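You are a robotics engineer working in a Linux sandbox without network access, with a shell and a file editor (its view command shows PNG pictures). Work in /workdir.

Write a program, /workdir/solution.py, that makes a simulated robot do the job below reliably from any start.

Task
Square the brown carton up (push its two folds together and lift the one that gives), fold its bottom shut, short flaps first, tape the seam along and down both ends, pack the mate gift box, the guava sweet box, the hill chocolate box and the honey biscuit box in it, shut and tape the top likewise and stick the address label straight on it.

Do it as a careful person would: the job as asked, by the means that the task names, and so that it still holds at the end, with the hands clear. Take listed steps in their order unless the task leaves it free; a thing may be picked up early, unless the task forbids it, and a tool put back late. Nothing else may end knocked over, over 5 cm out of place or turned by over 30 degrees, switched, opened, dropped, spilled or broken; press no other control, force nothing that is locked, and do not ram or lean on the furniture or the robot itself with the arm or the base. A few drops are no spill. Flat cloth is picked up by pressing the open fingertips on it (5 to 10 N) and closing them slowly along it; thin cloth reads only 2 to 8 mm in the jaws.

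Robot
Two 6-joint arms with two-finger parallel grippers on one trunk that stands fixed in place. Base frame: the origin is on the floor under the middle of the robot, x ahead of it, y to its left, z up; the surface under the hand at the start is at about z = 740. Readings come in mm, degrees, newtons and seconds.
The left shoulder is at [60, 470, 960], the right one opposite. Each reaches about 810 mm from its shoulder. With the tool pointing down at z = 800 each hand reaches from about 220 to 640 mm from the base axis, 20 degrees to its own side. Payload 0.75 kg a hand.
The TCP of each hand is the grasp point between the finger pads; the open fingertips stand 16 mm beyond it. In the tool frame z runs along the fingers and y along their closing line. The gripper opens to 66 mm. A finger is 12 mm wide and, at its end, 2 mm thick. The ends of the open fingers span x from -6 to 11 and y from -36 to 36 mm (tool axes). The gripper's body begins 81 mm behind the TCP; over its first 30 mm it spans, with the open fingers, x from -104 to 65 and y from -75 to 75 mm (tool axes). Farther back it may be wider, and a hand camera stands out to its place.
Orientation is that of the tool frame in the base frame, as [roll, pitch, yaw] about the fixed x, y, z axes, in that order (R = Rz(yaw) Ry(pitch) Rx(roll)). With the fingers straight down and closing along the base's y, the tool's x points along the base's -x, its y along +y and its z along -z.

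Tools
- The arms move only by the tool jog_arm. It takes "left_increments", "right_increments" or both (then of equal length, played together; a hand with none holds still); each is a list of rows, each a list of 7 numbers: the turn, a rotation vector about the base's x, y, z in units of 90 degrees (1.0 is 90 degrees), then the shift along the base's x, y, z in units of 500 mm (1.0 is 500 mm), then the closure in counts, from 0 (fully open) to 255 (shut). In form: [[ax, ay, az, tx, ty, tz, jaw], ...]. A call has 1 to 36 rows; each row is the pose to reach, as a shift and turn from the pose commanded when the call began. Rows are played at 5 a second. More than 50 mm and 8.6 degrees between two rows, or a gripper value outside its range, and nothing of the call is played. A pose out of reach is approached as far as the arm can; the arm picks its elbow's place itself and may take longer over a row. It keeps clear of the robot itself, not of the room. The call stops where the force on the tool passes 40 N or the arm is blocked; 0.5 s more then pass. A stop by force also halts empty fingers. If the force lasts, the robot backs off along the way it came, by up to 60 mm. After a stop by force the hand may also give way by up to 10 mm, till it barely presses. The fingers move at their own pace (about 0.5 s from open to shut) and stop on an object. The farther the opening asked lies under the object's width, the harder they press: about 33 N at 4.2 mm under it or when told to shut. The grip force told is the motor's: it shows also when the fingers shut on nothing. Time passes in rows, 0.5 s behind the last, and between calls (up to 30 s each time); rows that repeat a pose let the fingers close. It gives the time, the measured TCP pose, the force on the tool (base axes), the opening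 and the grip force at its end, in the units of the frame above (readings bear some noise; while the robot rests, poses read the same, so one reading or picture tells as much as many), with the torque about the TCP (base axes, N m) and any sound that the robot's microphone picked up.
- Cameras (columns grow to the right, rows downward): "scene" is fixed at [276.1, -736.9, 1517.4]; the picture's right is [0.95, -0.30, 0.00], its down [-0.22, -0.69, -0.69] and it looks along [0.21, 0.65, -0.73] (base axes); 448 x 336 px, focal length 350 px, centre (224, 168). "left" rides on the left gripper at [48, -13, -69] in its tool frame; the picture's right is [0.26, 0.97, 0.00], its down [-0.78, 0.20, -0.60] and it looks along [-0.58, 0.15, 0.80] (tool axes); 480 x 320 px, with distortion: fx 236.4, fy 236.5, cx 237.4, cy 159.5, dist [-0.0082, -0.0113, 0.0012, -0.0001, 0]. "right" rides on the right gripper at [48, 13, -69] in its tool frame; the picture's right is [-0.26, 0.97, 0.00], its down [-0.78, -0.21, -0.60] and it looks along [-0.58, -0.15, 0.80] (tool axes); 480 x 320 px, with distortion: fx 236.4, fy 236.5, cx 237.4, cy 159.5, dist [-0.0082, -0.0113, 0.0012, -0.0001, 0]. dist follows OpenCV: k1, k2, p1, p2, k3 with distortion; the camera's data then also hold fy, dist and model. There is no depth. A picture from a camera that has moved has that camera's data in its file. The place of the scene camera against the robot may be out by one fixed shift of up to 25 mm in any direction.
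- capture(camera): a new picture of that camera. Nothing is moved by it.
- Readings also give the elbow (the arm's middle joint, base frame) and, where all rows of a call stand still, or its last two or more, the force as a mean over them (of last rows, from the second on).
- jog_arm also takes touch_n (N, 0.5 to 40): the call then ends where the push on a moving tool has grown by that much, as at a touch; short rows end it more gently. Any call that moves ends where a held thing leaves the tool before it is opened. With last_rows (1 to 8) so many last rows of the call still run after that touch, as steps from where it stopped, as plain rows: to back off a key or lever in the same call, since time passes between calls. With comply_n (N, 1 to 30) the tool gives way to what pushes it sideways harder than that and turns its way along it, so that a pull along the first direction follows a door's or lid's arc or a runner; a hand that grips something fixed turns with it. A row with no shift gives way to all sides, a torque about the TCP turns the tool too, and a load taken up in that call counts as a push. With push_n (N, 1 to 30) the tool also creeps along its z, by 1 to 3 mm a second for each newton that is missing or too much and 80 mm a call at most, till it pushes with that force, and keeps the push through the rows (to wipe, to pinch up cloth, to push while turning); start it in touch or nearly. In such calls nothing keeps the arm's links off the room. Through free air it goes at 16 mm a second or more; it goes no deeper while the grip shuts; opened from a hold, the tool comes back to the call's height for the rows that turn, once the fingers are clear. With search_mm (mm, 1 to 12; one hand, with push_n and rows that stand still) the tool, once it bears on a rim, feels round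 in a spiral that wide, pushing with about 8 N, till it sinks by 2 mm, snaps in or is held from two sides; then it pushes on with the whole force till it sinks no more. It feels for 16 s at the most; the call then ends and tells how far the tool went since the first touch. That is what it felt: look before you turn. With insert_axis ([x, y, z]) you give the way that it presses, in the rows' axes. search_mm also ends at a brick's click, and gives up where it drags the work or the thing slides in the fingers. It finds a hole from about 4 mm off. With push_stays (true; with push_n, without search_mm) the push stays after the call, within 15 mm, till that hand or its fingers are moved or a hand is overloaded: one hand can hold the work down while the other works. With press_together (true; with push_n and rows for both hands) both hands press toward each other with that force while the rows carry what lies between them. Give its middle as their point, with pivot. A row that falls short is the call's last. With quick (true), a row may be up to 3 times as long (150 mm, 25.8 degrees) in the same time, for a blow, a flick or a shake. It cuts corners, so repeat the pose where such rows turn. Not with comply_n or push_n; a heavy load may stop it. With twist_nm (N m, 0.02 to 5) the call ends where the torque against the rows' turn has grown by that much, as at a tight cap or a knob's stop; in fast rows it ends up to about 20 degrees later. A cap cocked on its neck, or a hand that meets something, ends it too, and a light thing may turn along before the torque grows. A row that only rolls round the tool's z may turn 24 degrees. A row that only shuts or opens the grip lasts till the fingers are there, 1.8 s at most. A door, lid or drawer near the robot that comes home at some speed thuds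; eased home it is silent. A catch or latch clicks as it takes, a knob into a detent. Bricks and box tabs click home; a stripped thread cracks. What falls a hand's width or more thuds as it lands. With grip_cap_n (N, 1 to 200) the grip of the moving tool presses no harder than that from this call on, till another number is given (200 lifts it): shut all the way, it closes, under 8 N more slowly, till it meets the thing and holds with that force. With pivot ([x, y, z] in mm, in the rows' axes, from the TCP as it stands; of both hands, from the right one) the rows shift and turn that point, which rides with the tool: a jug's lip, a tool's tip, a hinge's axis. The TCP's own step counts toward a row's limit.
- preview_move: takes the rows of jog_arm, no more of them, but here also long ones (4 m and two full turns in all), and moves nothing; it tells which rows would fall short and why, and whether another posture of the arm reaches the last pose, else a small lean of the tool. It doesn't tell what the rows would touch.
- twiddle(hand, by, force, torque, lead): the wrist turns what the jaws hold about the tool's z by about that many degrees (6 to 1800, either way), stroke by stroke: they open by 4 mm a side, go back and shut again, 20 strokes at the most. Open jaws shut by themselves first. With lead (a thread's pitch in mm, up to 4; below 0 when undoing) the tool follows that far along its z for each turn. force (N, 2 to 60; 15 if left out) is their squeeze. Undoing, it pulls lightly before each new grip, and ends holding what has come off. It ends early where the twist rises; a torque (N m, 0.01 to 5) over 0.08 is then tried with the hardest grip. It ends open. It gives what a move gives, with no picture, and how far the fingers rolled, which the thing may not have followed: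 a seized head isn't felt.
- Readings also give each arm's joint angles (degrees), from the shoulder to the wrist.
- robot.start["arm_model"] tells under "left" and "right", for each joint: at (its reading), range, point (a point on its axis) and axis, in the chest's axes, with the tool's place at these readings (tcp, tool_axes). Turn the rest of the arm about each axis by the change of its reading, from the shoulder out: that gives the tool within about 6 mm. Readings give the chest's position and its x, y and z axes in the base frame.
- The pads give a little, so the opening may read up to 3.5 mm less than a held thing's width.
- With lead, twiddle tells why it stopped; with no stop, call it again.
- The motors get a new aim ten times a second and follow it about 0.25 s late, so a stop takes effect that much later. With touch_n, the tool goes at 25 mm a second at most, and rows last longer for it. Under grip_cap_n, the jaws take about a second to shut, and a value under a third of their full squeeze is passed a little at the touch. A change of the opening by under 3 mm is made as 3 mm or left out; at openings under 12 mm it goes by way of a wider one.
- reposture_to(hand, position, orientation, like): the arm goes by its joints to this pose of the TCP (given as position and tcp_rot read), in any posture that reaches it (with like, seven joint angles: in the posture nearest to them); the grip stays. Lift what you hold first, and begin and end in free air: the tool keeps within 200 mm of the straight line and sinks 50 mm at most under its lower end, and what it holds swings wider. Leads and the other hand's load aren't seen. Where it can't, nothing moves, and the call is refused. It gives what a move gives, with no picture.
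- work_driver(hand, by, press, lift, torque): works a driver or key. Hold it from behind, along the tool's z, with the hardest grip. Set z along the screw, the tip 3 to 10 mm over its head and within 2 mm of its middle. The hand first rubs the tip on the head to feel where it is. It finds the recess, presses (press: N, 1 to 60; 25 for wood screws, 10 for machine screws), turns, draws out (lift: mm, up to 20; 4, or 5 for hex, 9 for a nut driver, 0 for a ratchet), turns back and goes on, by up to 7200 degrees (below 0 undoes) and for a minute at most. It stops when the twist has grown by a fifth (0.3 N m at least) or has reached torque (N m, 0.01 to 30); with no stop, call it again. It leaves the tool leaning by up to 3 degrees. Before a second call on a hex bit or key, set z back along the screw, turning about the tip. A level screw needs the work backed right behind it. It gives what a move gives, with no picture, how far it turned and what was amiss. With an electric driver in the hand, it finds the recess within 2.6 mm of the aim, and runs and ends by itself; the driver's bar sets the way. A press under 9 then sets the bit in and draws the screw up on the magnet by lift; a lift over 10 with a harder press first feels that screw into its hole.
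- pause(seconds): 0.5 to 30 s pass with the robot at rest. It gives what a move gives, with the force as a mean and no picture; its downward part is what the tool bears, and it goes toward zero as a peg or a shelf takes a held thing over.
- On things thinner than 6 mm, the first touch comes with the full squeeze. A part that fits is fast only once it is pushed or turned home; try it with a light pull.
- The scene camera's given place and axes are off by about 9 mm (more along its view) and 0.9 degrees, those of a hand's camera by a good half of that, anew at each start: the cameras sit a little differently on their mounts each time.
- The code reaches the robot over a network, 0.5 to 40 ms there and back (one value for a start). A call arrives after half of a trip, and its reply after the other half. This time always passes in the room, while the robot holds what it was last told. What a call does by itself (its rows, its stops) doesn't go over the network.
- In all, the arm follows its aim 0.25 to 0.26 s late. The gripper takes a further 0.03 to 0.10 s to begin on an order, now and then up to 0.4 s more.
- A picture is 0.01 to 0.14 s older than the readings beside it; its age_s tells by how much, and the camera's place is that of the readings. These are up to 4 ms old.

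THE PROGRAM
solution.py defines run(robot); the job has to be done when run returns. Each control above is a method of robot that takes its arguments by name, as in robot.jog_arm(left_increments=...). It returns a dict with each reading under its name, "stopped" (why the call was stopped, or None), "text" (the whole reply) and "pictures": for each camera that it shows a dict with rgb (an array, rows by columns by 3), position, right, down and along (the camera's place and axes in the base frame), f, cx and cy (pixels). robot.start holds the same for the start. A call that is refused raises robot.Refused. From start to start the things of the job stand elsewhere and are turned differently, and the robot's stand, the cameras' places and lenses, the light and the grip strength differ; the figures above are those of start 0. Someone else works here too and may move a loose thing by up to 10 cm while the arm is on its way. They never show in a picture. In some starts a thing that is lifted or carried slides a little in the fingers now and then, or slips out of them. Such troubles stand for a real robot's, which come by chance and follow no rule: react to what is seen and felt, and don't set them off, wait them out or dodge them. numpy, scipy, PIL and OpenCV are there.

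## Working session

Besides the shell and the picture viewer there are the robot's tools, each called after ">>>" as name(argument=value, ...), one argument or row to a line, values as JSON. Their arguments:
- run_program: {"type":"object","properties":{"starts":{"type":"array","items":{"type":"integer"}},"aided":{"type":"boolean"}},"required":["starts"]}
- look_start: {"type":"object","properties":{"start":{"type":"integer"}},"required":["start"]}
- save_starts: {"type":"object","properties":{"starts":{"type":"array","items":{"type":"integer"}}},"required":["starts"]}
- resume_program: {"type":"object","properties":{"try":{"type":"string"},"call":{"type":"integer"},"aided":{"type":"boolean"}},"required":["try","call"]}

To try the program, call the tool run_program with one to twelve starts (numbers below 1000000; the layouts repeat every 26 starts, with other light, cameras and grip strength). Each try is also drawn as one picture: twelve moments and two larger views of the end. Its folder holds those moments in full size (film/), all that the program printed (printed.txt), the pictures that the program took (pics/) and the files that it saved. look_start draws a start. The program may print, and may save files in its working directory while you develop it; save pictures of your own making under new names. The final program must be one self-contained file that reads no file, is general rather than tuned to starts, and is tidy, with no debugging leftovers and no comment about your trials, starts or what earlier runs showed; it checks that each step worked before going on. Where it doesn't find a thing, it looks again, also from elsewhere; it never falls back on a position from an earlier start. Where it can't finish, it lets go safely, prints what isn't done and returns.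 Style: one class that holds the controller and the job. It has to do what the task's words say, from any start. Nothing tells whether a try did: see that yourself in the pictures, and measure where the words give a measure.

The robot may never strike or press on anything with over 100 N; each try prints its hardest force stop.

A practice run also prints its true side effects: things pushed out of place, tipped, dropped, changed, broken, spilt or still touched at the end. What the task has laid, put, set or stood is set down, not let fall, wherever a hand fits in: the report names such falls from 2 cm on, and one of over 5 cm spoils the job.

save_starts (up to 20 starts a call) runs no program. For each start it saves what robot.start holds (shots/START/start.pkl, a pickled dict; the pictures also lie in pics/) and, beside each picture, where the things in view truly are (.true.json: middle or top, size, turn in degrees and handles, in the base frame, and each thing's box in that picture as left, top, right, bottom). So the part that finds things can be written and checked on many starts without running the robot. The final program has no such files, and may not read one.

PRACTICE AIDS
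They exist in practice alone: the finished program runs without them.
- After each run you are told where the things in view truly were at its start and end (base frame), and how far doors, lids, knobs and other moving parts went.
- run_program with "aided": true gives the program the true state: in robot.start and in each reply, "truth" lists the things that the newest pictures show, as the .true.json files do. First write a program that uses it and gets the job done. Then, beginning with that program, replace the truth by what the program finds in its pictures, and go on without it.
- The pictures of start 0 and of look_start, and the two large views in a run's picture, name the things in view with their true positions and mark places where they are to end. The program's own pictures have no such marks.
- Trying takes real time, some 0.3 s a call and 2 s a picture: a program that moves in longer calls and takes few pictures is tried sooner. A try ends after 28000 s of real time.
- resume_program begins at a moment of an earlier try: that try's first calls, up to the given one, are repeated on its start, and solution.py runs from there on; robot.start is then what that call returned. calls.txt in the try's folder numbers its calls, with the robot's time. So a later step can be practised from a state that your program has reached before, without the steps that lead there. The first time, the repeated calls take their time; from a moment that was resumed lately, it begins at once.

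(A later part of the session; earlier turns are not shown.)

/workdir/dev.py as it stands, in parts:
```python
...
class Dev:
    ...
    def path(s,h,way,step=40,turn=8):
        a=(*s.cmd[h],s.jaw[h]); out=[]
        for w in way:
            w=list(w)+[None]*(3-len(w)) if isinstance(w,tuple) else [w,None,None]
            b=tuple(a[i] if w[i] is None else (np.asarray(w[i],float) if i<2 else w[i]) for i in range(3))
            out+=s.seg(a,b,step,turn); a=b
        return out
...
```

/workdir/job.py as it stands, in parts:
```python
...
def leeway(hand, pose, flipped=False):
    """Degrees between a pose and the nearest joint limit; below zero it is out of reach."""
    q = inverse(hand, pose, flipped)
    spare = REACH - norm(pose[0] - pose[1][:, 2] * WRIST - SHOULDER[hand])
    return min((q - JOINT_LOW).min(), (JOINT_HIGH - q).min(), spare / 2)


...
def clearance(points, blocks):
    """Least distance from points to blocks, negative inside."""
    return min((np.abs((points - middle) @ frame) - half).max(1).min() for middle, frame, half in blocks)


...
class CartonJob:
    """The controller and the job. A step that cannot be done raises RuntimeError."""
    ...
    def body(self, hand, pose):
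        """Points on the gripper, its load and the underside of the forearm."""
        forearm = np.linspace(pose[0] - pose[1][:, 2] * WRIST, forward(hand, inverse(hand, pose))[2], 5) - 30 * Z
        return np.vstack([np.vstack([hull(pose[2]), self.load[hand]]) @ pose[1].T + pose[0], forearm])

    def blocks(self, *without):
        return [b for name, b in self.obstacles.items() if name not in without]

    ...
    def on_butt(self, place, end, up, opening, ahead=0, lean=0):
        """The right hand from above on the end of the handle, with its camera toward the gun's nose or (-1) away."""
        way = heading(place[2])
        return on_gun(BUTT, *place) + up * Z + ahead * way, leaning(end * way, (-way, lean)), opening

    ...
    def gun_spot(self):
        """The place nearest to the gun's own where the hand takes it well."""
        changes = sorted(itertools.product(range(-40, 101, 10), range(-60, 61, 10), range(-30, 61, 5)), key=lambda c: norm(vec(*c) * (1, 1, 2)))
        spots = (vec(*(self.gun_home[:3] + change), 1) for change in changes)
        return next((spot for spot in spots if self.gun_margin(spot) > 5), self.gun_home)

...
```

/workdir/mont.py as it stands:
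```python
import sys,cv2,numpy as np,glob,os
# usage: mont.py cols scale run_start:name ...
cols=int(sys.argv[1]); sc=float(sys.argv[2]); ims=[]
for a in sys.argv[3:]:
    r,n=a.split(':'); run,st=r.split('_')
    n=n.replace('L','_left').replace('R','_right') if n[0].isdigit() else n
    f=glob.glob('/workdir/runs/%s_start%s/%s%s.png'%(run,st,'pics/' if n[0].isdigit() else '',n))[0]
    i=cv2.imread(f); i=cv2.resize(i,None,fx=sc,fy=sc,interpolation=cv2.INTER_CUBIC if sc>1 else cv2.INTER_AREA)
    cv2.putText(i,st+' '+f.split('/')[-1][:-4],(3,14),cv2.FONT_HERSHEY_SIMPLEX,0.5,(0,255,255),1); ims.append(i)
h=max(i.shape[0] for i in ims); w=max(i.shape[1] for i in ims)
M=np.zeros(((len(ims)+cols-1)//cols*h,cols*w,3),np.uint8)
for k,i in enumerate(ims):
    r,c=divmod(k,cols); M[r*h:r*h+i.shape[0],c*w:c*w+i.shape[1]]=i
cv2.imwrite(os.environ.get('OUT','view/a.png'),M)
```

```bash
cd /workdir; d=runs/120_start86; echo "$(ls $d/pics/*.png | sed 's#.*/##; s/.png//; s/_left/L/; s/_right/R/; s/_scene/S/' | tr '\n' ' ')"; tail -32 $d/calls.txt | tr '\n' '|'; echo; sed -n 420,600p solution.py
```

```text
000L 000R 000S 002L 003R 005L 006R 009L 010R 012L 013R 015L 016R 019L 029L 040L 053R 065L 079L 080R 082L 093L 094R 103L 104R 113L 114R 117L 118R 137L 138R 149L 150R 176L 177R 179R 189L 190R 192R 195R 197R 208R 210R 
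161 237.4 s capture|162 239.7 s jog_arm|163 239.7 s capture|164 241.3 s jog_arm|165 241.3 s capture|166 243.4 s jog_arm|167 243.4 s capture|168 245.6 s jog_arm|169 247.5 s jog_arm|170 248.8 s jog_arm|171 250.8 s jog_arm|172 252.4 s jog_arm|173 253.9 s jog_arm|174 255.2 s jog_arm|175 257.1 s jog_arm|176 259.3 s jog_arm|177 259.3 s capture|178 260.5 s jog_arm|179 260.5 s capture|180 262.4 s jog_arm|181 263.9 s jog_arm|182 266.8 s jog_arm|183 271.9 s jog_arm|184 273.1 s jog_arm|185 281.1 s jog_arm|186 282.0 s jog_arm|187 282.9 s jog_arm|188 285.0 s jog_arm|189 286.0 s jog_arm|190 287.3 s jog_arm|191 288.2 s jog_arm|192 289.5 s jog_arm|
                self.take_up(hand, self.command[hand])
            return 'touch' if 'as was asked' in why else 'slip' if 'held thing' in why else 'jam'
        return None

    def move(self, ways, step=30, swing=7, hold=0, **options):
        """Takes the hands in straight lines, and together, through their lists of poses."""
        rows, last = {h: [] for h in ways}, dict(self.aim)
        for poses in zip(*ways.values()):
            aims = {h: self.corrected(h, (p[0] + self.lead[h][0], self.lead[h][1] @ p[1], p[2]), -1)
                    for h, p in zip(ways, poses)}
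            count = max(1, int(np.ceil(max(steps(last[h], aims[h], step, swing) for h in ways))))
            for h in ways:
                rows[h] += [between(last[h], aims[h], (k + 1) / count) for k in range(count)]
            last = aims
        self.goal.update({h: way[-1] for h, way in ways.items()})
        return self.send({h: r + r[-1:] * hold for h, r in rows.items()}, **options)

    def go(self, hand, *poses, **options):
        return self.move({hand: poses}, **options)

    def grip(self, hands, opening, **options):
        self.goal.update({h: shifted(self.goal[h], 0, opening) for h in hands})
        return self.send({h: [shifted(self.aim[h], 0, opening)] for h in hands}, **options)

    def correct_lead(self, hand, gain=1.0, limit=45):
        shift, twist = self.lead[hand]
        shift = shift + gain * self.lag(hand)
        miss = turn_of(self.goal[hand][1] @ self.pose(hand)[1].T)
        self.lead[hand] = unit(shift) * min(norm(shift), limit), turn(miss * (gain == 1)) @ twist

    def settle(self, hands, tolerance=2.5, tries=2):
        """Makes up for the soft joints until the hands stand at their goals."""
        for _ in range(tries):
            if max(norm(self.lag(h)) for h in hands) < tolerance:
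                return
            for h in hands:
                self.correct_lead(h)
            self.move({h: [self.goal[h]] for h in hands})

    def follow(self, ways, gain=.6, limit=30):
        """Leads the hands through poses against a load, pose by pose. Returns whether they got through."""
        for poses in zip(*ways.values()):
            stop = self.move({h: [p] for h, p in zip(ways, poses)}, step=12)
            if stop == 'jam' or max(norm(self.force(h)) for h in ways) > limit:
                return False
            for h in ways:
                self.correct_lead(h, gain)
        return True

    def feel_down(self, hands):
        """Lowers the hands in small steps till they no longer follow."""
        for _ in range(8):
            before = {h: self.tips(h)[2] for h in hands}
            self.move({h: [shifted(self.goal[h], -4 * Z)] for h in hands}, hold=1)
            hands = [h for h in hands if before[h] - self.tips(h)[2] > 1.5]
            if not hands:
                return

    def drop_lead(self, *hands):
        self.lead.update({h: (np.zeros(3), np.eye(3)) for h in hands})

    def body(self, hand, pose):
        """Points on the gripper, its load and the underside of the forearm."""
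        forearm = np.linspace(pose[0] - pose[1][:, 2] * WRIST, forward(hand, inverse(hand, pose))[2], 5) - 30 * Z
        return np.vstack([np.vstack([hull(pose[2]), self.load[hand]]) @ pose[1].T + pose[0], forearm])

    def blocks(self, *without):
        return [b for name, b in self.obstacles.items() if name not in without]

    def route(self, hand, start, end, opening, blocks):
        """Joint angles along a free way between two sets of them, lifted as little as needed."""
        def lifted(q, angle):
            up = forward(hand, q - vec(0, angle, 0, 0, 0, 0))
            pose = up[0] + (forward(hand, q)[1] - up[1])[:, 2] * WRIST, forward(hand, q)[1]
            return np.clip(inverse(hand, pose, q[4] < 0), JOINT_LOW, JOINT_HIGH)

        best = None
        for rise, fall in (0, 0), (10, 0), (0, 10), (10, 10), (20, 8), (8, 20), (20, 20), (32, 15), (15, 32), (35, 35):
            knots = [start] + [lifted(q, a) for q, a in ((start, rise), (end, fall)) if a] + [end]
            way = np.vstack([start] + [np.linspace(a, b, 2 + int(np.abs(b - a).max() / 3))[1:]
                                       for a, b in zip(knots, knots[1:])])
            poses = [(*forward(hand, q)[:2], opening) for q in way]
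            gaps = np.array([clearance(self.body(hand, p), blocks) for p in poses])
            gone = np.cumsum([0] + [norm(a[0] - b[0]) for a, b in zip(poses, poses[1:])])
            spare = (gaps - np.minimum(22, np.minimum(gaps[0] + gone / 8, gaps[-1] + (gone[-1] - gone) / 8))).min()
            if best is None or spare > best[0] + 2:
                best = spare, way
            if spare > -4:
                break
        return best[1]

    def travel(self, ways, step=75, swing=16, hold=1):
        """Takes the hands quickly by their joints through lists of poses, round what is in the way."""
        rows = {}
        for hand, way in ways.items():
            blocks, flipped = self.blocks(), self.flipped(hand)
            for other in set(HANDS) - set(ways):
                position, tool, _ = self.pose(other)
                blocks.append((position + tool @ vec(-20, 0, -140), tool, vec(95, 70, 70)))
            last, poses, q = self.aim[hand], [], inverse(hand, self.aim[hand], flipped)
            for pose in way:
                if leeway(hand, pose, flipped) < -8:
                    raise RuntimeError(f'the {hand} hand does not reach {pose[0].round()}')
                route = self.route(hand, q, inverse(hand, self.corrected(hand, pose, -1), flipped), pose[2], blocks)
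                fine = [(*forward(hand, a + (b - a) * k / 3)[:2], pose[2]) for a, b in zip(route, route[1:]) for k in (1, 2, 3)]
                for this, following in zip(fine, fine[1:] + [None]):
                    if following is None or steps(last, following, step, swing) > 1:
                        poses.append(last := this)
                q = route[-1]
            rows[hand] = poses + poses[-1:] * hold
            self.goal[hand] = way[-1]
        self.drop_lead(*ways)
        stop = self.send(rows, quick=True)
        if stop == 'jam':
            raise RuntimeError('an arm was stopped on its way')
        for hand in self.unsure & set(ways) if hold and not stop else ():
            (position, tool, opening), aim, read = self.command[hand], self.aim[hand], self.read(hand)
            self.command[hand] = position + read[0] - aim[0], read[1] @ aim[1].T @ tool, opening
            self.unsure.remove(hand)
        return stop

    def repose(self, hand, pose, flipped):
        """Goes to a pose in free air, with the wrist bent the other way if need be."""
        if flipped == self.flipped(hand):
            self.travel({hand: [pose]})
            return
        aim = shifted(self.corrected(hand, pose, -1, flipped), 0, self.aim[hand][2])
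        self.now = self.robot.reposture_to(
            hand=hand, position=aim[0].tolist(), like=np.insert(inverse(hand, aim, flipped), 2, 0).tolist(),
            orientation=Rotation.from_matrix(aim[1]).as_euler('xyz', degrees=True).tolist())
        if self.now['stopped']:
            raise RuntimeError('an arm was stopped on its way')
        self.take_up(hand, aim)
        self.unsure.discard(hand)
        self.owed.pop(hand, None)

    def resting(self, hand):
        return watching(hand, vec(300, -SIDE[hand] * 330 - 70, 1180), vec(345, -90, 845))

    # Seeing

    def look(self, hand):
        """A picture from a hand's camera, with a mask for each colour."""
        reply = self.robot.capture(camera=hand)
        return self.view_of(hand, reply['pictures'][hand], self.joints(hand), self.read(hand))

    def view_of(self, hand, shot, joints, pose):
        lens = np.array([[shot['f'], 0, shot['cx']], [0, shot.get('fy', shot['f']), shot['cy']], [0, 0, 1]])
        rgb = cv2.undistort(shot['rgb'], lens, vec(*shot.get('dist', [0] * 5))).astype(np.float32)
        view = SimpleNamespace(hand=hand, lens=lens, rgb=rgb, joints=joints, eye=vec(*shot['position']),
                               axes=np.column_stack([shot['right'], shot['down'], shot['along']]))
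        fingers = np.zeros(rgb.shape[:2], np.uint8)
        for side in (-1, 1):
            corners = [vec(x * (8 + .325 * d), side * (pose[2] / 2 - 2 + y * (6 + .46 * d)), FINGERTIP + 2 - d)
                       for d in (0, 72) for x in (-1, 1) for y in (0, 1)]
            pixels = self.project(view, corners @ pose[1].T + pose[0], np.zeros(15))
            cv2.fillConvexPoly(fingers, cv2.convexHull(pixels.astype(np.int32)), 1)
        scene = rgb[..., 1][(fingers == 0) & (rgb.min(2) < 190)]
        smooth = cv2.GaussianBlur(rgb, (0, 0), .7) * np.float32(np.clip(105 / np.median(scene), 1, 2.5))
        light = np.log(smooth + 8)
        tint = light[..., ::2] - light[..., 1:2]
        table = (np.abs(tint - self.table_tint[hand]).max(2) < .13) & (tint.max(2) < -.06) & (smooth[..., 1] > 50)
        if table.mean() > .05:
            self.table_tint[hand] = np.median(tint[table], 0)
        tint = tint - self.table_tint[hand].astype(np.float32)
        nearest = np.argmin([(tint[..., 0] - r) ** 2 + (tint[..., 1] - b) ** 2 for _, r, b in TINTS], 0)
        names = [name for name, _, _ in TINTS]
        nearest[(smooth.max(2) < 13) | (fingers > 0) & (smooth.max(2) < 90)] = names.index('grey')
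        masks = {name: (np.array(names) == name)[nearest].astype(np.float32) for name in set(names)}
        masks['white'] = masks['grey'] * (smooth.min(2) > 150)
        masks['hidden'] = cv2.morphologyEx(masks['grey'] - masks['white'], cv2.MORPH_OPEN, np.ones((4, 4)))
        for name, size in ('card', 5), ('white', 7), ('red', 7), ('purple', 7), ('yellow', 7), ('green', 11):
            solid = cv2.medianBlur(masks[name], 3)
            masks[name] = cv2.morphologyEx(solid, cv2.MORPH_CLOSE, cv2.getStructuringElement(cv2.MORPH_ELLIPSE, (size, size)))
        eye, frame = self.camera(view)
        rays = np.dstack([*np.mgrid[:rgb.shape[0], :rgb.shape[1]][::-1], np.ones(rgb.shape[:2])]) @ (frame @ np.linalg.inv(lens)).T
        floor = (eye[0] - TABLE_EDGE) * rays[..., 2] > (eye[2] - TABLE) * rays[..., 0]
        masks['unclear'] = np.maximum(masks['hidden'], floor)  # the floor has the colour of card
        view.masks = masks
        return view
```

```bash
cd /workdir; sed -n 819,856p solution.py; ls src; cat devrun.py | head -60
```

```text
    def seek_gun(self, views, region):
        """Looks for the tape gun on the table by its red handle; the roll tells which way round it lies."""
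        handle, score = self.scan(views, 'red', 42, (116, 24), range(-90, 90, 6), self.tabletop & region)
        if score < .35:
            return False
        roll = np.maximum(self.floor_map(views, 'red', 56), self.floor_map(views, 'orange', 52)).clip(0) * self.tabletop

        def roll_seen(place):
            return roll[np.linalg.norm(self.cells[..., :2] - on_gun(HUB, *place)[:2], axis=2) < 52].sum() * CELL ** 2

        guess = max(((*on_gun(vec(93, 17, 0), *handle[:2], yaw, side)[:2], yaw, side)
                     for yaw in (handle[2], handle[2] + 180) for side in (1, -1)), key=roll_seen)
        values, _, agree = self.fit(views, lambda v: [('red', gun_shape(*v, guess[3]))], guess[:3], (25, 25, 10), (16, 8, 4, 3))
        if agree < .55 or roll_seen(guess) < 700:
            return False
        self.note_gun(vec(*values, guess[3]))
        return True

    def note_gun(self, place):
        self.gun, self.obstacles['gun'] = place, block((*place[:2], TABLE), place[2], (307, 125, 58))

    def search(self, hand, what, seek, near):
        """Looks from further and further places round `near` until seek(views) succeeds."""
        views = []
        for offset in (0, 0), (0, 160), (0, -160), (130, 0), (-130, -60), (-130, 120):
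            target = vec(*(near[:2] + offset), TABLE)
            toward = unit((SHOULDER[hand] - target) * (1, 1, 0))
            poses = [watching(hand, target + toward * back + Z * 400, target) for back in range(40, 400, 40)]
            poses = [p for p in poses if leeway(hand, p) > 5]
            if poses:
                self.repose(hand, poses[0], False)
                views.append(self.look(hand))
                if seek(views):
                    return
        raise RuntimeError(f'the {what} is not to be seen')

    # The boxes

a_head.py
b_move.py
c_see.py
d_start.py
e_open.py
f_flaps.py
g_tape.py
h_pack.py
i_label.py
z_tail.py
"""development wrapper: logging, checkpoints, resume"""
import sys,os,time,pickle,glob,traceback,re
sys.path.insert(0,'/workdir')
import numpy as np, cv2
import job
from job import *
np.set_printoptions(precision=1,suppress=True,linewidth=220)
LOG=open('log.txt','w'); REC=open('rec.pkl','wb')
def log(*a): print(*a,file=LOG,flush=True)
def say(*a): print(*a); log(*a)
class Link:
    more=None
    def __init__(s,robot,n=0): s.r=robot; s.start=robot.start; s.Refused=robot.Refused; s.n=n; s.truth={}; s.wall={}; s.fresh={}; s.note(robot.start)
    def note(s,r):
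        s.fresh={t['name']:t for t in r.get('truth') or []}; s.truth.update(s.fresh)
    def __getattr__(s,name):
        def call(**kw):
            t=time.time(); r=getattr(s.r,name)(**kw); s.n+=1; s.wall[name]=s.wall.get(name,0)+time.time()-t; s.note(r); return r
        return call
    def brief(s):
        f=s.fresh; out=[]
        for k in ('brown carton','brown carton back wall'):
            if k in f: out.append('%s %s %s %s'%(k[13:] or 'front',f[k]['centre'],f[k].get('yaw',''),f[k].get('tilt','')))
        out+=['%s %.0f'%(''.join(w[0] for w in n.split()[2:]),t['now']) for n,t in sorted(f.items()) if 'now' in t]
        if s.more: out+=['%s %s %s %s'%(k.split()[0],f[k]['centre'],f[k].get('yaw',''),f[k].get('tilt','')) for k in f if re.search(s.more,k)]
        return ' '.join(out)
def where():
    return '>'.join('%s:%d'%(f.name,f.lineno) for f in traceback.extract_stack() if f.filename.endswith('job.py') and f.name not in('go','move','grip','send','run'))[-60:]
class Dev(CartonJob):
    watch=()
    def send(self,rows,**o):
        r=super().send(rows,**o); w=where()
        extra=[l for l in self.now['text'].split('\n') if not l.startswith(('left_','right_','chest','time_s','left joints','right joints','stops so far','truth'))]
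        log('#%d t%.0f %s rows %d'%(self.robot.n,self.now['time_s'],w,max(map(len,rows.values()))),*['| %s tips %s lag %s F %s w %.1f q %s'%(h[0],self.tips(h),self.lag(h),self.force(h),self.read(h)[2],self.joints(h).round().astype(int)) for h in rows],[e[:150] for e in extra] or '')
        if any(re.search(k,w) for k in self.watch): self.peek()
        elif self.robot.fresh and not w.startswith(('survey','make_room')): log('      T',self.robot.brief(),self.gunlog())
        for h in rows: pickle.dump((h,self.robot.n,self.command[h],self.joints(h),self.now[h+'_force'],self.now[h+'_moment'],r),REC); REC.flush()
        return r
    def peek(self,cam='scene'):
        P=self.robot.capture(camera=cam)['pictures'][cam]; cv2.imwrite('p%03d.png'%self.robot.n,P['rgb'][...,::-1]); log('      P%d'%self.robot.n,self.robot.brief(),self.gunlog())
    def gunlog(self):
        T=self.robot.truth; g=self.robot.fresh.get('red tape gun')
        if not g or not len(self.load[RIGHT]) or self.gun_home is None or self.carton is None: return ''
        F=self.pose(RIGHT)[1]@GUN_SAG.T; o=self.pose(RIGHT)[0]-F@GUN_GRIP; gy=F[:,1]; gc=vec(*g['centre'])
        for _ in range(4): gx=unit(gc-vec(*g['handles'][0])-17*gy); gy=unit(gy-gx*(gx@gy))
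        b=heading(self.carton.place[2]+wrap(T['brown carton']['yaw']+90-self.carton.place[2],180)); a=np.cross(Z,b); c=(vec(*T['brown carton']['centre'])+vec(*T['brown carton back wall']['centre']))/2; c[2]=self.carton.rim+2
        B=np.array([a,b,Z]); tilt=lambda x:yaw_of((-x@a,-x[2]))
        return 'roller %s tilt %.0f skew %s read %s %.0f'%(B@(gc+141.5*gx-50.5*gy-c),tilt(gx),57.3*(B@np.cross(gx,gy))[::2],B@(o+F@ROLLER-c),tilt(F[:,0]))
    def taped(self,view,a,b):
        r=super().taped(view,a,b); log('   taped %.2f'%r,view.n); return r
    def sight_gun(self,f):
        r=super().sight_gun(f); log('   sighted: aim aside %.0f carton aside %.0f swing was %.1f'%(*r,self.gun_swing)); return r
    def roll(self,*a,**k):
        r=super().roll(*a,**k)
        if self.gunwatch or 'red tape gun' not in self.robot.fresh: self.peek('right')
        log('      M %.2f w %.1f ff %.0f'%(vec(*self.now['right_moment'])@self.frame()[2],self.read(RIGHT)[2],self.now['right_finger_force'])); return r
    gunwatch=False
    def tape(self,spot,tab):
        try: super().tape(spot,tab)
        finally:
```

```bash
cd /workdir; python mont.py 4 0.85 120_86:177R 120_86:179R 120_86:189L 120_86:190R 120_86:192R 120_86:195R 120_86:197R 120_86:208R 120_86:210R 120_86:film/10* 120_86:film/11*; tail -50 runs/120_start86/calls.txt | head -19 | tr '\n' '|'; sed -n '60,$p' devrun.py
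```

```text
143 201.6 s jog_arm|144 205.3 s jog_arm|145 210.1 s jog_arm|146 214.8 s jog_arm|147 216.9 s jog_arm|148 216.9 s capture|149 217.1 s capture|150 221.5 s jog_arm|151 221.5 s capture|152 223.1 s jog_arm|153 224.2 s jog_arm|154 226.1 s jog_arm|155 228.7 s jog_arm|156 229.9 s jog_arm|157 234.4 s jog_arm|158 235.3 s jog_arm|159 237.3 s jog_arm|160 237.3 s capture|161 237.4 s capture|        finally:
            if not len(self.load[RIGHT]):
              with contextlib.suppress(RuntimeError):
                m,a,b=self.frame(); self.travel({RIGHT:[watching(RIGHT,m-215*a-190*b+130*Z,m-90*a-20*Z)]}); self.peek('right'); os.rename('p%03d.png'%self.robot.n,'far%d.png'%tab); self.travel({RIGHT:[self.resting(RIGHT)]})
    def view_of(self,hand,shot,joints,pose):
        pickle.dump(dict(hand=hand,shot=shot,joints=joints,pose=pose,truth=self.robot.fresh,fault=self.fault,tint=dict(self.table_tint)),open('v%03d.pkl'%self.robot.n,'wb'))
        v=super().view_of(hand,shot,joints,pose); v.n=self.robot.n; log('#%d look'%v.n,hand,where(),self.robot.brief()); return v
    def fit(self,views,model,guess,*a,**k):
        r=super().fit(views,model,guess,*a,**k); log('   fit',where(),vec(*guess),'->',r[0],'sd',r[1],'agree %.2f'%r[2])
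        for v in views:
            if not hasattr(v,'im'): v.im=cv2.resize(np.uint8(v.rgb[...,::-1]),None,fx=1.5,fy=1.5)
            if len(views)>2 and (len(guess)<7 and k.get('calibrate') or len(guess)==4): continue
            for c,F in model(r[0]): cv2.polylines(v.im,[np.int32(np.clip(q*1.5+.25,-3000,3000)*8) for q in self.project(v,F)],True,(255,255,0) if r[2]>.6 else (255,0,255),1,cv2.LINE_AA,3)
            cv2.imwrite('f%03d.png'%v.n,v.im)
        return r
def startno(): return int(os.getcwd().split('start')[-1])
def main(robot,src=None,first=0,last=99,watch=(),cls=Dev,extra=None,skip=()):
    """src: run whose checkpoint before step `first` is taken up"""
    link=Link(robot); j=cls(link); j.watch=watch
    if src is not None:
        n,state=pickle.load(open(glob.glob('/workdir/runs/%03d_start%d/ck%02d.pkl'%(src,startno(),first))[0],'rb')); j.__dict__.update(state); link.n=n; j.watch=watch
        if len(j.gun)==3: j.gun=np.r_[j.gun,1]; j.obstacles['stand']=block((0,0,0),0,(376,1230,833))
    t0=time.time(); steps=j.steps()
    def check(k):
        pickle.dump((link.n,{a:b for a,b in j.__dict__.items() if a!='robot'}|{'now':{a:b for a,b in j.now.items() if a not in('pictures','truth')}}),open('ck%02d.pkl'%k,'wb'))
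    try:
        for k in range(first,min(last+1,len(steps))):
            if k in skip: continue
            check(k); link.more={1:'box',2:'box',8:'box',12:'address'}.get(k); say('== step %d %s: call %d, sim %.0f, wall %.0f'%(k,steps[k][0],link.n,j.now['time_s'],time.time()-t0)); steps[k][1]()
        check(k+1); say('== end: call %d, sim %.0f, wall %.0f'%(link.n,j.now['time_s'],time.time()-t0),{a:round(b) for a,b in link.wall.items()})
        if extra: extra(j)
    except Exception as e:
        say('FAILED at call',link.n,traceback.format_exc()[-700:]); j.peek()
    return j
def middle(robot,src,step,n,cls=Dev,watch=()):
    """state of checkpoint `step`, but the arms as they are now"""
    link=Link(robot,n); j=cls(link)
    state=pickle.load(open(glob.glob('/workdir/runs/%03d_start%d/ck%02d.pkl'%(src,startno(),step))[0],'rb'))[1]
    j.__dict__.update({k:v for k,v in state.items() if k not in('now','goal','lead','aim','command','drift','owed','unsure','load')}); j.watch=watch
    if len(j.gun)==3: j.gun=np.r_[j.gun,1]; j.obstacles['stand']=block((0,0,0),0,(376,1230,833))
    for h in HANDS: j.take_up(h,j.command[h])
    j.unsure=set(HANDS)
    return j
def guarded(j,f):
    try: f(); say('== done: call',j.robot.n)
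    except Exception: say('FAILED at call',j.robot.n,traceback.format_exc()[-700:]); j.peek()
def injaw(j):
    """handle point and butt of the gun in tool axes, and the gun's angle there"""
    g=j.robot.fresh.get('red tape gun')
    if not g: j.peek('right'); g=j.robot.fresh.get('red tape gun')
    if not g: return 'unseen'
    p,R,w=j.pose(RIGHT); c=(vec(*g['centre'])-p)@R; h=(vec(*g['handles'][0])-p)@R; d=c-h
    return 'handle %s centre %s ang %.0f w %.1f ff %.0f g(tool) %s'%(h,c,yaw_of((d[2],-d[0])),w,j.now['right_finger_force'],-10*R[2])
```

View /workdir/view/a.png

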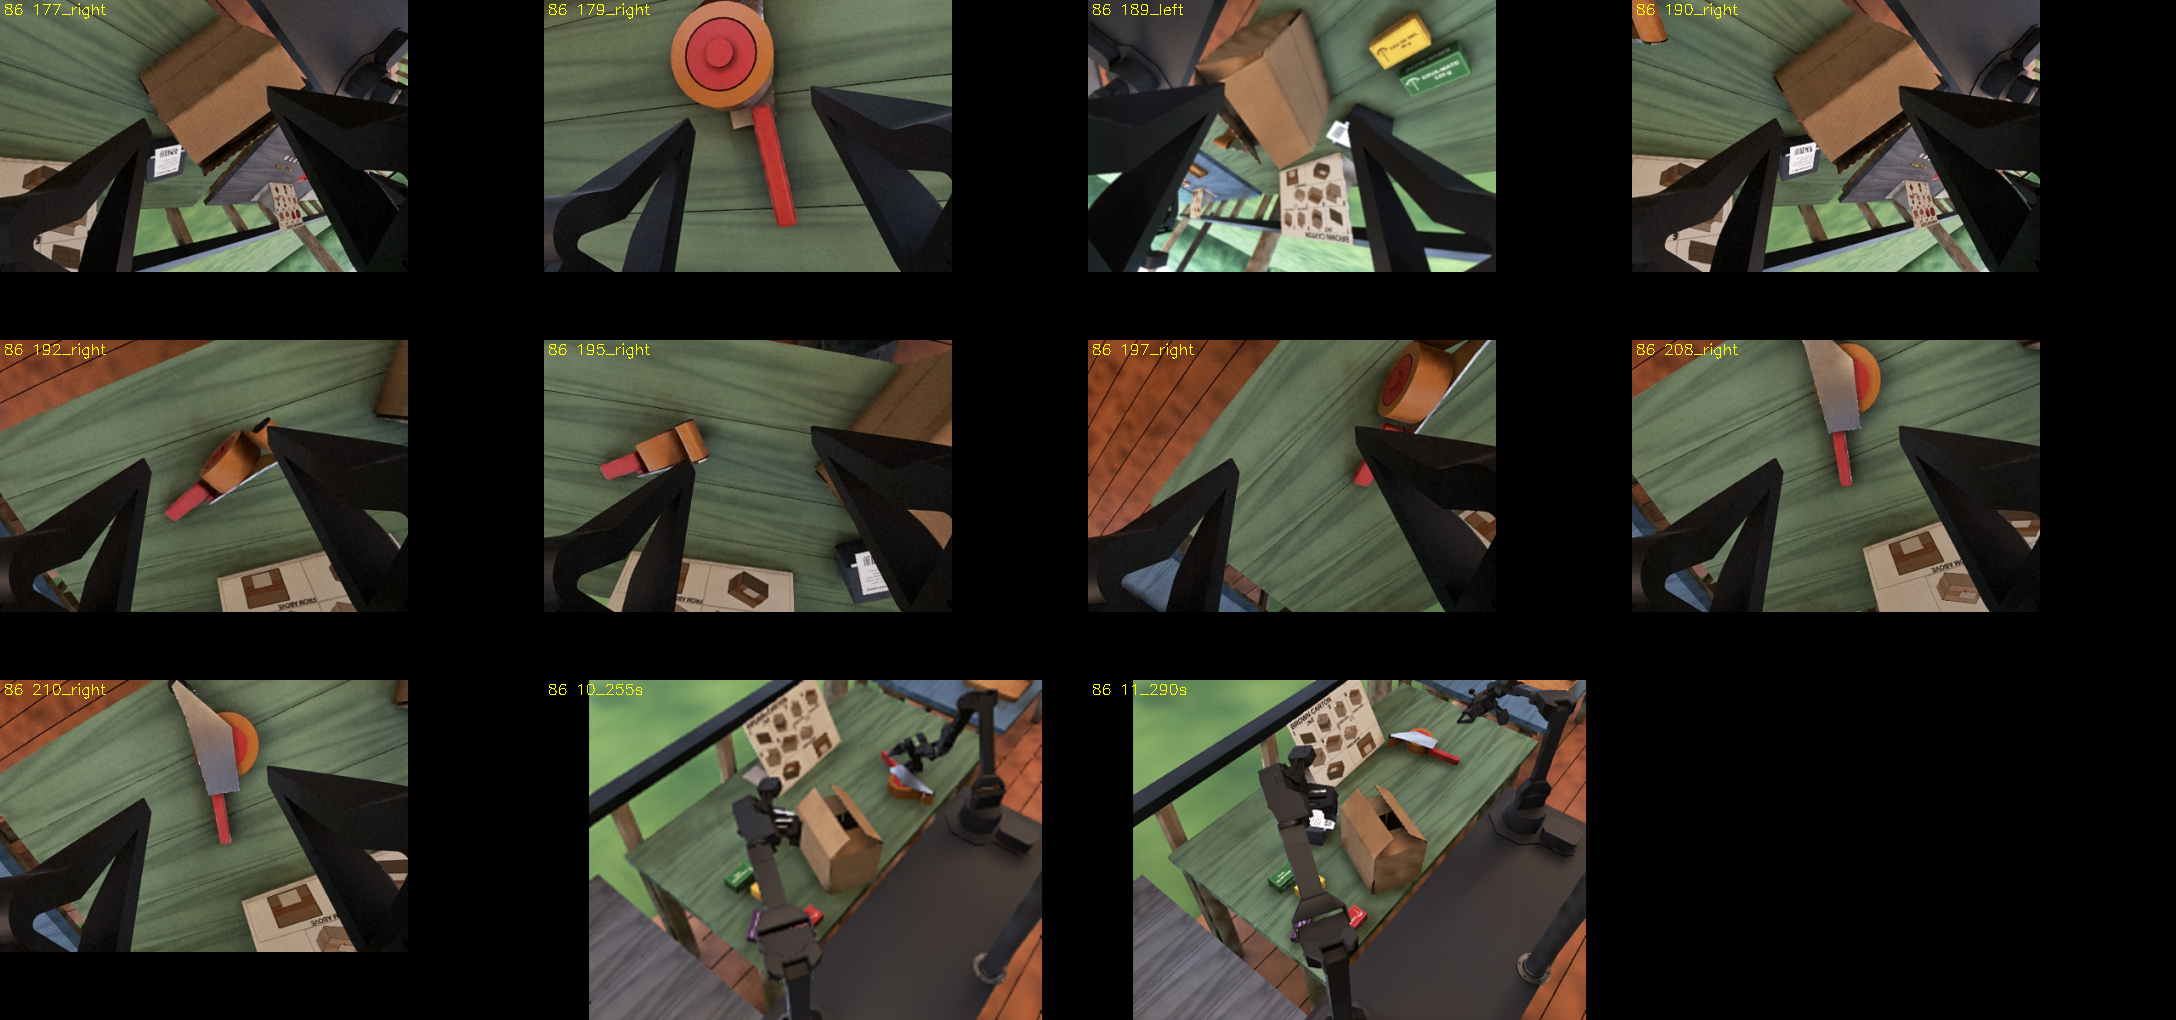

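```bash
cd /workdir; cat > homes.py <<'E'
import sys,glob,pickle,numpy as np
sys.path.insert(0,'/workdir')
import job
from job import *
np.set_printoptions(precision=0,suppress=True,linewidth=200)
states={}
for f in sorted(glob.glob('runs/1[01][0-9]_start*/ck06.pkl')):
    s=int(f.split('start')[1].split('/')[0]); states[s%26]=f
def load(f):
    n,st=pickle.load(open(f,'rb')); j=CartonJob.__new__(CartonJob); j.__dict__.update(st); return j
if __name__=='__main__':
  for k in sorted(states):
    j=load(states[k]); 
    if len(j.gun)==3: continue
    j.gun_home=j.gun; spot=j.gun_spot()
    laying = (290, 150, 0), (275, 150, 35), (238, 150, 35), (195, 30, 35), (168, 0, 30), (80, 0, 12), (5, 0, 0)
    r=[[round(leeway(RIGHT,j.on_butt(spot,e,up,0,*rest))) for up,*rest in laying] for e in (1,-1)]
    c=[round(min(clearance(j.body(RIGHT,j.on_butt(spot,e,up,0,*rest)),j.blocks('table','gun')) for up,*rest in laying)) for e in (1,-1)]
    print(k,states[k][5:17],j.gun,spot,r,c)
  print(j.obstacles.keys())
E
python homes.py; sed -n 721,768p solution.py; sed -n 1038,1054p solution.py
```

```text
0 105_start52/ [ 442. -608.    9.    1.] [ 442. -608.    9.    1.] [[23, 43, 47, 50, 46, 48, 36], [24, 67, 68, 50, 46, 48, 50]] [34, 67]
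1 106_start53/ [ 390. -626.   -9.    1.] [ 390. -636.    1.    1.] [[22, 42, 46, 43, 40, 40, 35], [33, 70, 65, 43, 40, 40, 44]] [34, 24]
2 106_start54/ [ 476. -637.  -12.    1.] [ 476. -637.   -7.    1.] [[6, 22, 24, 44, 44, 26, 17], [6, 60, 63, 51, 47, 52, 47]] [56, 93]
3 105_start29/ [ 448. -705.   31.    1.] [ 448. -705.   31.    1.] [[8, 42, 50, 54, 53, 46, 37], [8, 42, 50, 54, 53, 46, 37]] [115, 115]
4 105_start30/ [ 423. -607.  -13.    1.] [ 433. -617.   -8.    1.] [[9, 21, 24, 42, 38, 27, 16], [26, 71, 69, 42, 38, 42, 47]] [34, 64]
5 106_start57/ [ 446. -572.   17.    1.] [ 446. -572.   17.    1.] [[26, 46, 51, 51, 47, 48, 40], [27, 68, 69, 51, 47, 48, 50]] [38, 75]
6 105_start32/ [ 393. -659.   11.    1.] [ 393. -659.   11.    1.] [[32, 56, 60, 52, 49, 49, 50], [32, 67, 70, 52, 49, 49, 51]] [64, 66]
7 105_start33/ [ 466. -664.    2.    1.] [ 466. -664.    2.    1.] [[5, 39, 42, 57, 53, 46, 33], [5, 57, 61, 57, 53, 57, 45]] [50, 87]
8 105_start34/ [ 517. -659.    8.    1.] [ 517. -659.    8.    1.] [[-22, 39, 43, 65, 64, 47, 35], [-22, 40, 49, 65, 64, 52, 39]] [85, 128]
9 106_start61/ [ 410. -544.   28.    1.] [ 410. -544.   28.    1.] [[33, 57, 62, 48, 45, 44, 46], [34, 67, 65, 48, 45, 44, 46]] [34, 63]
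10 106_start62/ [ 401. -612.   -4.    1.] [ 401. -632.    1.    1.] [[20, 40, 44, 44, 40, 41, 33], [32, 72, 66, 44, 40, 41, 45]] [34, 35]
11 104_start37/ [ 446. -560.   10.    1.] [ 446. -560.   10.    1.] [[18, 35, 39, 45, 41, 43, 29], [28, 70, 69, 45, 41, 44, 48]] [34, 69]
12 105_start38/ [ 546. -436.    2.    1.] [ 546. -436.   17.    1.] [[-22, 18, 20, 37, 37, 22, 14], [-22, 50, 56, 58, 53, 57, 43]] [122, 126]
13 106_start65/ [ 461. -450.   38.    1.] [ 461. -450.   38.    1.] [[26, 49, 53, 52, 49, 50, 43], [26, 67, 68, 52, 49, 50, 50]] [82, 114]
14 106_start66/ [ 478. -505.   20.    1.] [ 478. -505.   20.    1.] [[18, 36, 40, 50, 46, 44, 30], [18, 65, 67, 50, 46, 49, 49]] [70, 104]
15 106_start67/ [ 539. -609.    5.    1.] [ 539. -609.    5.    1.] [[-22, 27, 30, 51, 50, 33, 23], [-22, 42, 51, 64, 59, 54, 40]] [107, 149]
16 105_start42/ [ 349. -506.   10.    1.] [ 349. -516.   35.    1.] [[36, 59, 54, 41, 39, 34, 34], [37, 59, 54, 41, 39, 34, 34]] [23, 12]
17 106_start69/ [ 393. -656.   10.    1.] [ 393. -656.   10.    1.] [[32, 55, 59, 51, 48, 48, 48], [32, 68, 70, 51, 48, 48, 50]] [59, 61]
18 106_start70/ [ 391. -606.   11.    1.] [ 391. -606.   11.    1.] [[26, 49, 53, 44, 41, 40, 42], [34, 69, 63, 44, 41, 40, 43]] [34, 27]
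19 106_start45/ [ 467. -594.   26.    1.] [ 467. -594.   26.    1.] [[17, 56, 61, 62, 59, 58, 45], [17, 59, 62, 62, 59, 58, 45]] [71, 100]
20 101_start46/ [ 468. -516.   -4.    1.] [ 468. -516.    6.    1.] [[9, 20, 22, 41, 39, 25, 15], [22, 69, 70, 44, 39, 43, 49]] [53, 90]
21 105_start47/ [ 511. -486.   21.    1.] [ 511. -486.   21.    1.] [[5, 33, 36, 55, 51, 39, 27], [5, 58, 61, 55, 51, 55, 46]] [92, 133]
22 102_start48/ [ 438. -552.   19.    1.] [ 438. -552.   19.    1.] [[25, 46, 50, 48, 44, 45, 39], [31, 71, 69, 48, 44, 45, 49]] [34, 68]
23 105_start49/ [ 447. -518.    5.    1.] [ 447. -518.    5.    1.] [[8, 19, 22, 40, 36, 25, 15], [31, 72, 66, 40, 36, 39, 44]] [34, 69]
24 104_start50/ [ 482. -549.   -4.    1.] [ 482. -549.    1.    1.] [[8, 18, 20, 38, 38, 22, 14], [14, 65, 67, 47, 42, 47, 50]] [61, 98]
25 102_start51/ [ 499. -630.   -8.    1.] [ 489. -630.   -8.    1.] [[2, 18, 20, 38, 37, 22, 14], [2, 58, 61, 52, 48, 53, 46]] [69, 101]
dict_keys(['table', 'stand', 'honey biscuit box', 'feeder', 'label', 'gun', 'guava sweet box', 'mate gift box', 'hill chocolate box', 'carton'])
    def survey(self):
        """Finds everything on the table, and learns from these pictures how the arms' readings err."""
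        stations = {LEFT: [((290, 260, 1200), (430, 130), 0), ((300, 90, 1120), (400, -110), 60),
                           ((440, 200, 1110), (430, -20), -55), ((330, 330, 1130), (430, 260), -20),
                           ((340, 290, 1130), (270, 250), 0)],
                    RIGHT: [((290, -340, 1220), (430, -270), 0), ((400, -480, 1130), (410, -300), 55),
                            ((330, -190, 1130), (410, -230), -60), ((370, -540, 1130), (460, -520), 10),
                            ((360, -520, 1130), (290, -540), 10)]}
        views = []
        for station in zip(*stations.values()):
            self.travel({h: [watching(h, vec(*eye), vec(*target, TABLE), roll)]
                         for h, (eye, target, roll) in zip(HANDS, station)})
            views += [self.look(h) for h in HANDS]
        self.study(views)

    def study(self, views):
        x, y = self.cells[..., 0], self.cells[..., 1]
        place, score = self.scan(views[1::2], 'card', 10, (410, 270), range(-135, -44, 5), x > 220)
        if score < .3:
            raise RuntimeError('the flat carton is not to be seen')
        guess = place - 205 * heading(place[2])
        self.flat, _, agree = self.fit(views, lambda v: [('card', flat_shape(*v))], guess, (50, 50, 10),
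                                       (32, 20, 12, 6, 4), calibrate=True)
        if agree < .5:
            raise RuntimeError('the flat carton does not look as it should')
        table = cv2.morphologyEx((self.floor_map(views, 'table', 0) > .3).astype(np.uint8), cv2.MORPH_OPEN, np.ones((7, 7)))
        self.tabletop = cv2.fillConvexPoly(np.zeros_like(table), cv2.convexHull(cv2.findNonZero(table)), 1) > 0
        found = {name: self.seek_box(name, views, y > place[1]) for name in BOXES}
        found = {name: box for name, box in found.items() if box is not None}

        def model(v):
            return [('card', flat_shape(*v[:3]))] + [(BOXES[name][0], faces(*block((*w[:2], TABLE), w[2], BOXES[name][1])))
                                                     for name, w in zip(found, v[3:].reshape(-1, 3))]

        guess = np.r_[self.flat, np.ravel([(*box.foot[:2], box.yaw) for box in found.values()])]
        values = self.fit(views, model, guess, (50, 50, 10) * (len(found) + 1), (6, 4, 3), calibrate=True)[0]
        self.flat = values[:3]
        for name, w in zip(found, values[3:].reshape(-1, 3)):
            self.note_box(name, box_at(BOXES[name][1], *w))
        self.seek_label(views)
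        self.seek_gun(views, y < place[1])
        self.floor = self.floor_map(views, 'table', 0) > 0
        for box in found.values():
            self.floor |= np.hypot(x - box.foot[0], y - box.foot[1]) < 75
        self.floor &= self.tabletop
        self.keep_free = self.body(LEFT, self.at_folds(*self.flat_spot(-90))[LEFT])
        self.goal = {h: self.corrected(h, self.aim[h], 1) for h in HANDS}

    def find_card(self, views, shape, guesses, strides, spread):
        """Fits a model of the carton; looks again from higher up if the views do not bear it out."""
        for rise in (0, 50, 95):
            if rise:
                self.travel({h: [shifted(self.resting(h), vec(-.3, -SIDE[h] * .5, 1) * rise)] for h in HANDS})
                views = [self.look(h) for h in HANDS]
            best = None, .5
            for guess, share in itertools.product(guesses, (1, 0)):
                start = self.cover(views, lambda v: shape(*v), guess, np.multiply(strides, share))
                values, _, agree = self.fit(views, lambda v: [('card', shape(*v))], start, spread, (10, 6, 4) if share else (24, 14, 8, 4))
                best = max(best, (values, agree), key=lambda fit: fit[1])
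                if agree > .7:
                    break
            if best[0] is not None:
                return best[0]
        raise RuntimeError('the carton is not to be seen as it should be')
```

```bash
cd /workdir; cat > seq.py <<'E'
import sys,glob,json,re,numpy as np
# lists the program's pictures by camera pose: finds the tape_seen shots, post-pack and final overviews
def shots(run,s):
    out=[]
    for f in sorted(glob.glob('/workdir/runs/%s_start%d/pics/*.json'%(run,s))):
        if 'true' in f or 'scene' in f: continue
        d=json.load(open(f)); n=f.split('/')[-1][:-5]
        out.append((n.replace('_left','L').replace('_right','R'),np.array(d['position']),np.array(d['along'])))
    return out
if __name__=='__main__':
    run=sys.argv[1]
    for s in map(int,sys.argv[2:]):
        S=shots(run,s); t=[]
        for n,p,a in S[13:]:
            k=''
            if n[-1]=='L' and p[0]<270 and 60<p[1]<200 and a[1]<-.35 and a[0]>.25 and p[2]<1160 and a[2]>-.62: k='*'
            t.append(n+k)
        print(s,' '.join(t))
E
python - <<'E'
import sys; sys.path.insert(0,'/workdir')
from seq import *
np.set_printoptions(precision=2,suppress=True)
for n,p,a in shots('119',71):
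    if n in('184L','194L','209L','218L','307L','370L','355L'): print(n,p.round(),a)
E
```

```text
184L [ 164.    8. 1110.] [ 0.83 -0.49 -0.25]
194L [ 163.    7. 1108.] [ 0.84 -0.48 -0.25]
209L [ 209.  132. 1112.] [ 0.55 -0.74 -0.38]
218L [ 304.  256. 1171.] [ 0.36 -0.75 -0.55]
307L [ 305.  252. 1174.] [ 0.36 -0.75 -0.56]
355L [ 176.    3. 1024.] [ 0.84 -0.47 -0.26]
370L [ 218.  127. 1028.] [ 0.55 -0.74 -0.39]
```

```bash
cd /workdir; cat > seq.py <<'E'
import sys,glob,json,os,numpy as np
# seq.py RUN starts...: sorts the program's pictures by camera pose and makes montages of the tape, packing and end views
def shots(run,s):
    out=[]
    for f in sorted(glob.glob('/workdir/runs/%s_start%d/pics/*.json'%(run,s))):
        if 'true' in f or 'scene' in f: continue
        d=json.load(open(f)); n=f.split('/')[-1][:-5]
        out.append((n.replace('_left','L').replace('_right','R'),np.array(d['position']),np.array(d['along'])))
    return out
if __name__=='__main__':
    run=sys.argv[1]; M={k:[] for k in ('bot','top','pack','end')}
    for s in map(int,sys.argv[2:]):
        S=shots(run,s); t=[]; last={}
        for i,(n,p,a) in enumerate(S):
            k=''
            if n[-1]=='L' and p[0]<290 and a@(.55,-.74,-.38)>.985: k='bot' if p[2]>1070 else 'top'; last[k]=n
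            elif n[-1]=='L' and p[0]<250 and a@(.84,-.48,-.25)>.985:
                k='s' if p[2]>1070 else 'S'
                if k=='S' and 'pack' not in last:
                    o=[m for m,q,b in S[:i] if m[-1]=='L' and b@(.36,-.75,-.55)>.985]; last['pack']=o[-2]
            if i>12: t.append(n+(':'+k if k else ''))
        last['end']=S[-1][0]
        for k,n in last.items(): M[k].append('%s_%d:%s'%(run,s,n))
        print(s,' '.join(x if ':' in x else x[-1] for x in t))
    for k,v in M.items(): os.system('OUT=view/%s.png python mont.py 4 .7 %s'%(k,' '.join(v)))
E
python seq.py 120 83 84 85 87 88 89 90 91 92 93 94; python - <<'E'
import cv2,numpy as np
def cut(f,box):
    m=cv2.imread(f); h,w=224,336; x0,y0,x1,y1=box
    return [m[r*h+y0:r*h+y1,c*w+x0:c*w+x1] for r in range(3) for c in range(4)]
rows=[np.hstack(cut('/workdir/view/%s.png'%k,b)[a:a+6]) for a in (0,6) for k,b in (('bot',(0,0,250,135)),('top',(0,0,250,135)),('pack',(0,0,250,135)),('end',(60,0,310,135)))]
cv2.imwrite('/workdir/view/a.png',np.vstack(rows))
E
```

```text
83 L L R L R L R L R L R R 129L:s 141L:s 157L:bot L R L R L L L L L R L R R 296L:S 306L:S 321L:top L R L R L R
84 L L L R L R L R L R L R R 137L:s 148L:s 151L:s 167L:bot L R L R L L L L L R L R R 309L:S 319L:S 332L:top L R L R L R
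85 L L L R L R L R L R L R L R R 144L:s 155L:s 169L:bot L R L R L L L L L R L R R 307L:S 317L:S 331L:top L R L R L R
87 L L L L L R L R L R L R L R L R L R R 175L:s 185L:s 200L:bot L R L R L L L L L L L R L R R 347L:S 366L:S 383L:top L R R 405L:S 415L:S 431L:top L R L R L R
88 L L L L L L L R L L R L R L R L R L R L R L R R R 204L:s 215L:s 231L:bot L R L R L L L L L R L R R 365L:S 375L:S 390L:top L R L R L R
89 L L R L R L L R L R L R L R L R R 147L:s 158L:s 173L:bot L R L R L L L L L R L R R 306L:S 316L:S 329L:top L R L R L R
90 L R L R L R L R L R L R L R R R 142L:s 153L:s 168L:bot L R L R 215L:top L L L L R L R R 308L:S 318L:S 332L:top L R L R L R
91 L L L L R L R L R L R L R L R R 138L:s 150L:s 166L:bot L R L R L L L L L R L R R 304L:S 314L:S 328L:top L R L R L R
92 L L L R L R L R L R L R L R L R L R R 166L:s 176L:s 180L:s 194L:bot L R L R L L L L L R L R R R 343L:S 352L:S 366L:top L R L R L R
93 L L L R L R L R L R L R R 137L:s 148L:s 151L:s 165L:bot L R L R L L L L L R L R R 304L:S 314L:S 327L:top L R L R L R
94 L L R L R L R L R L R L R R R 145L:s 156L:s 172L:bot L R L R L L L L L R L R R R 325L:S 334L:S 348L:top L R L R L R
```

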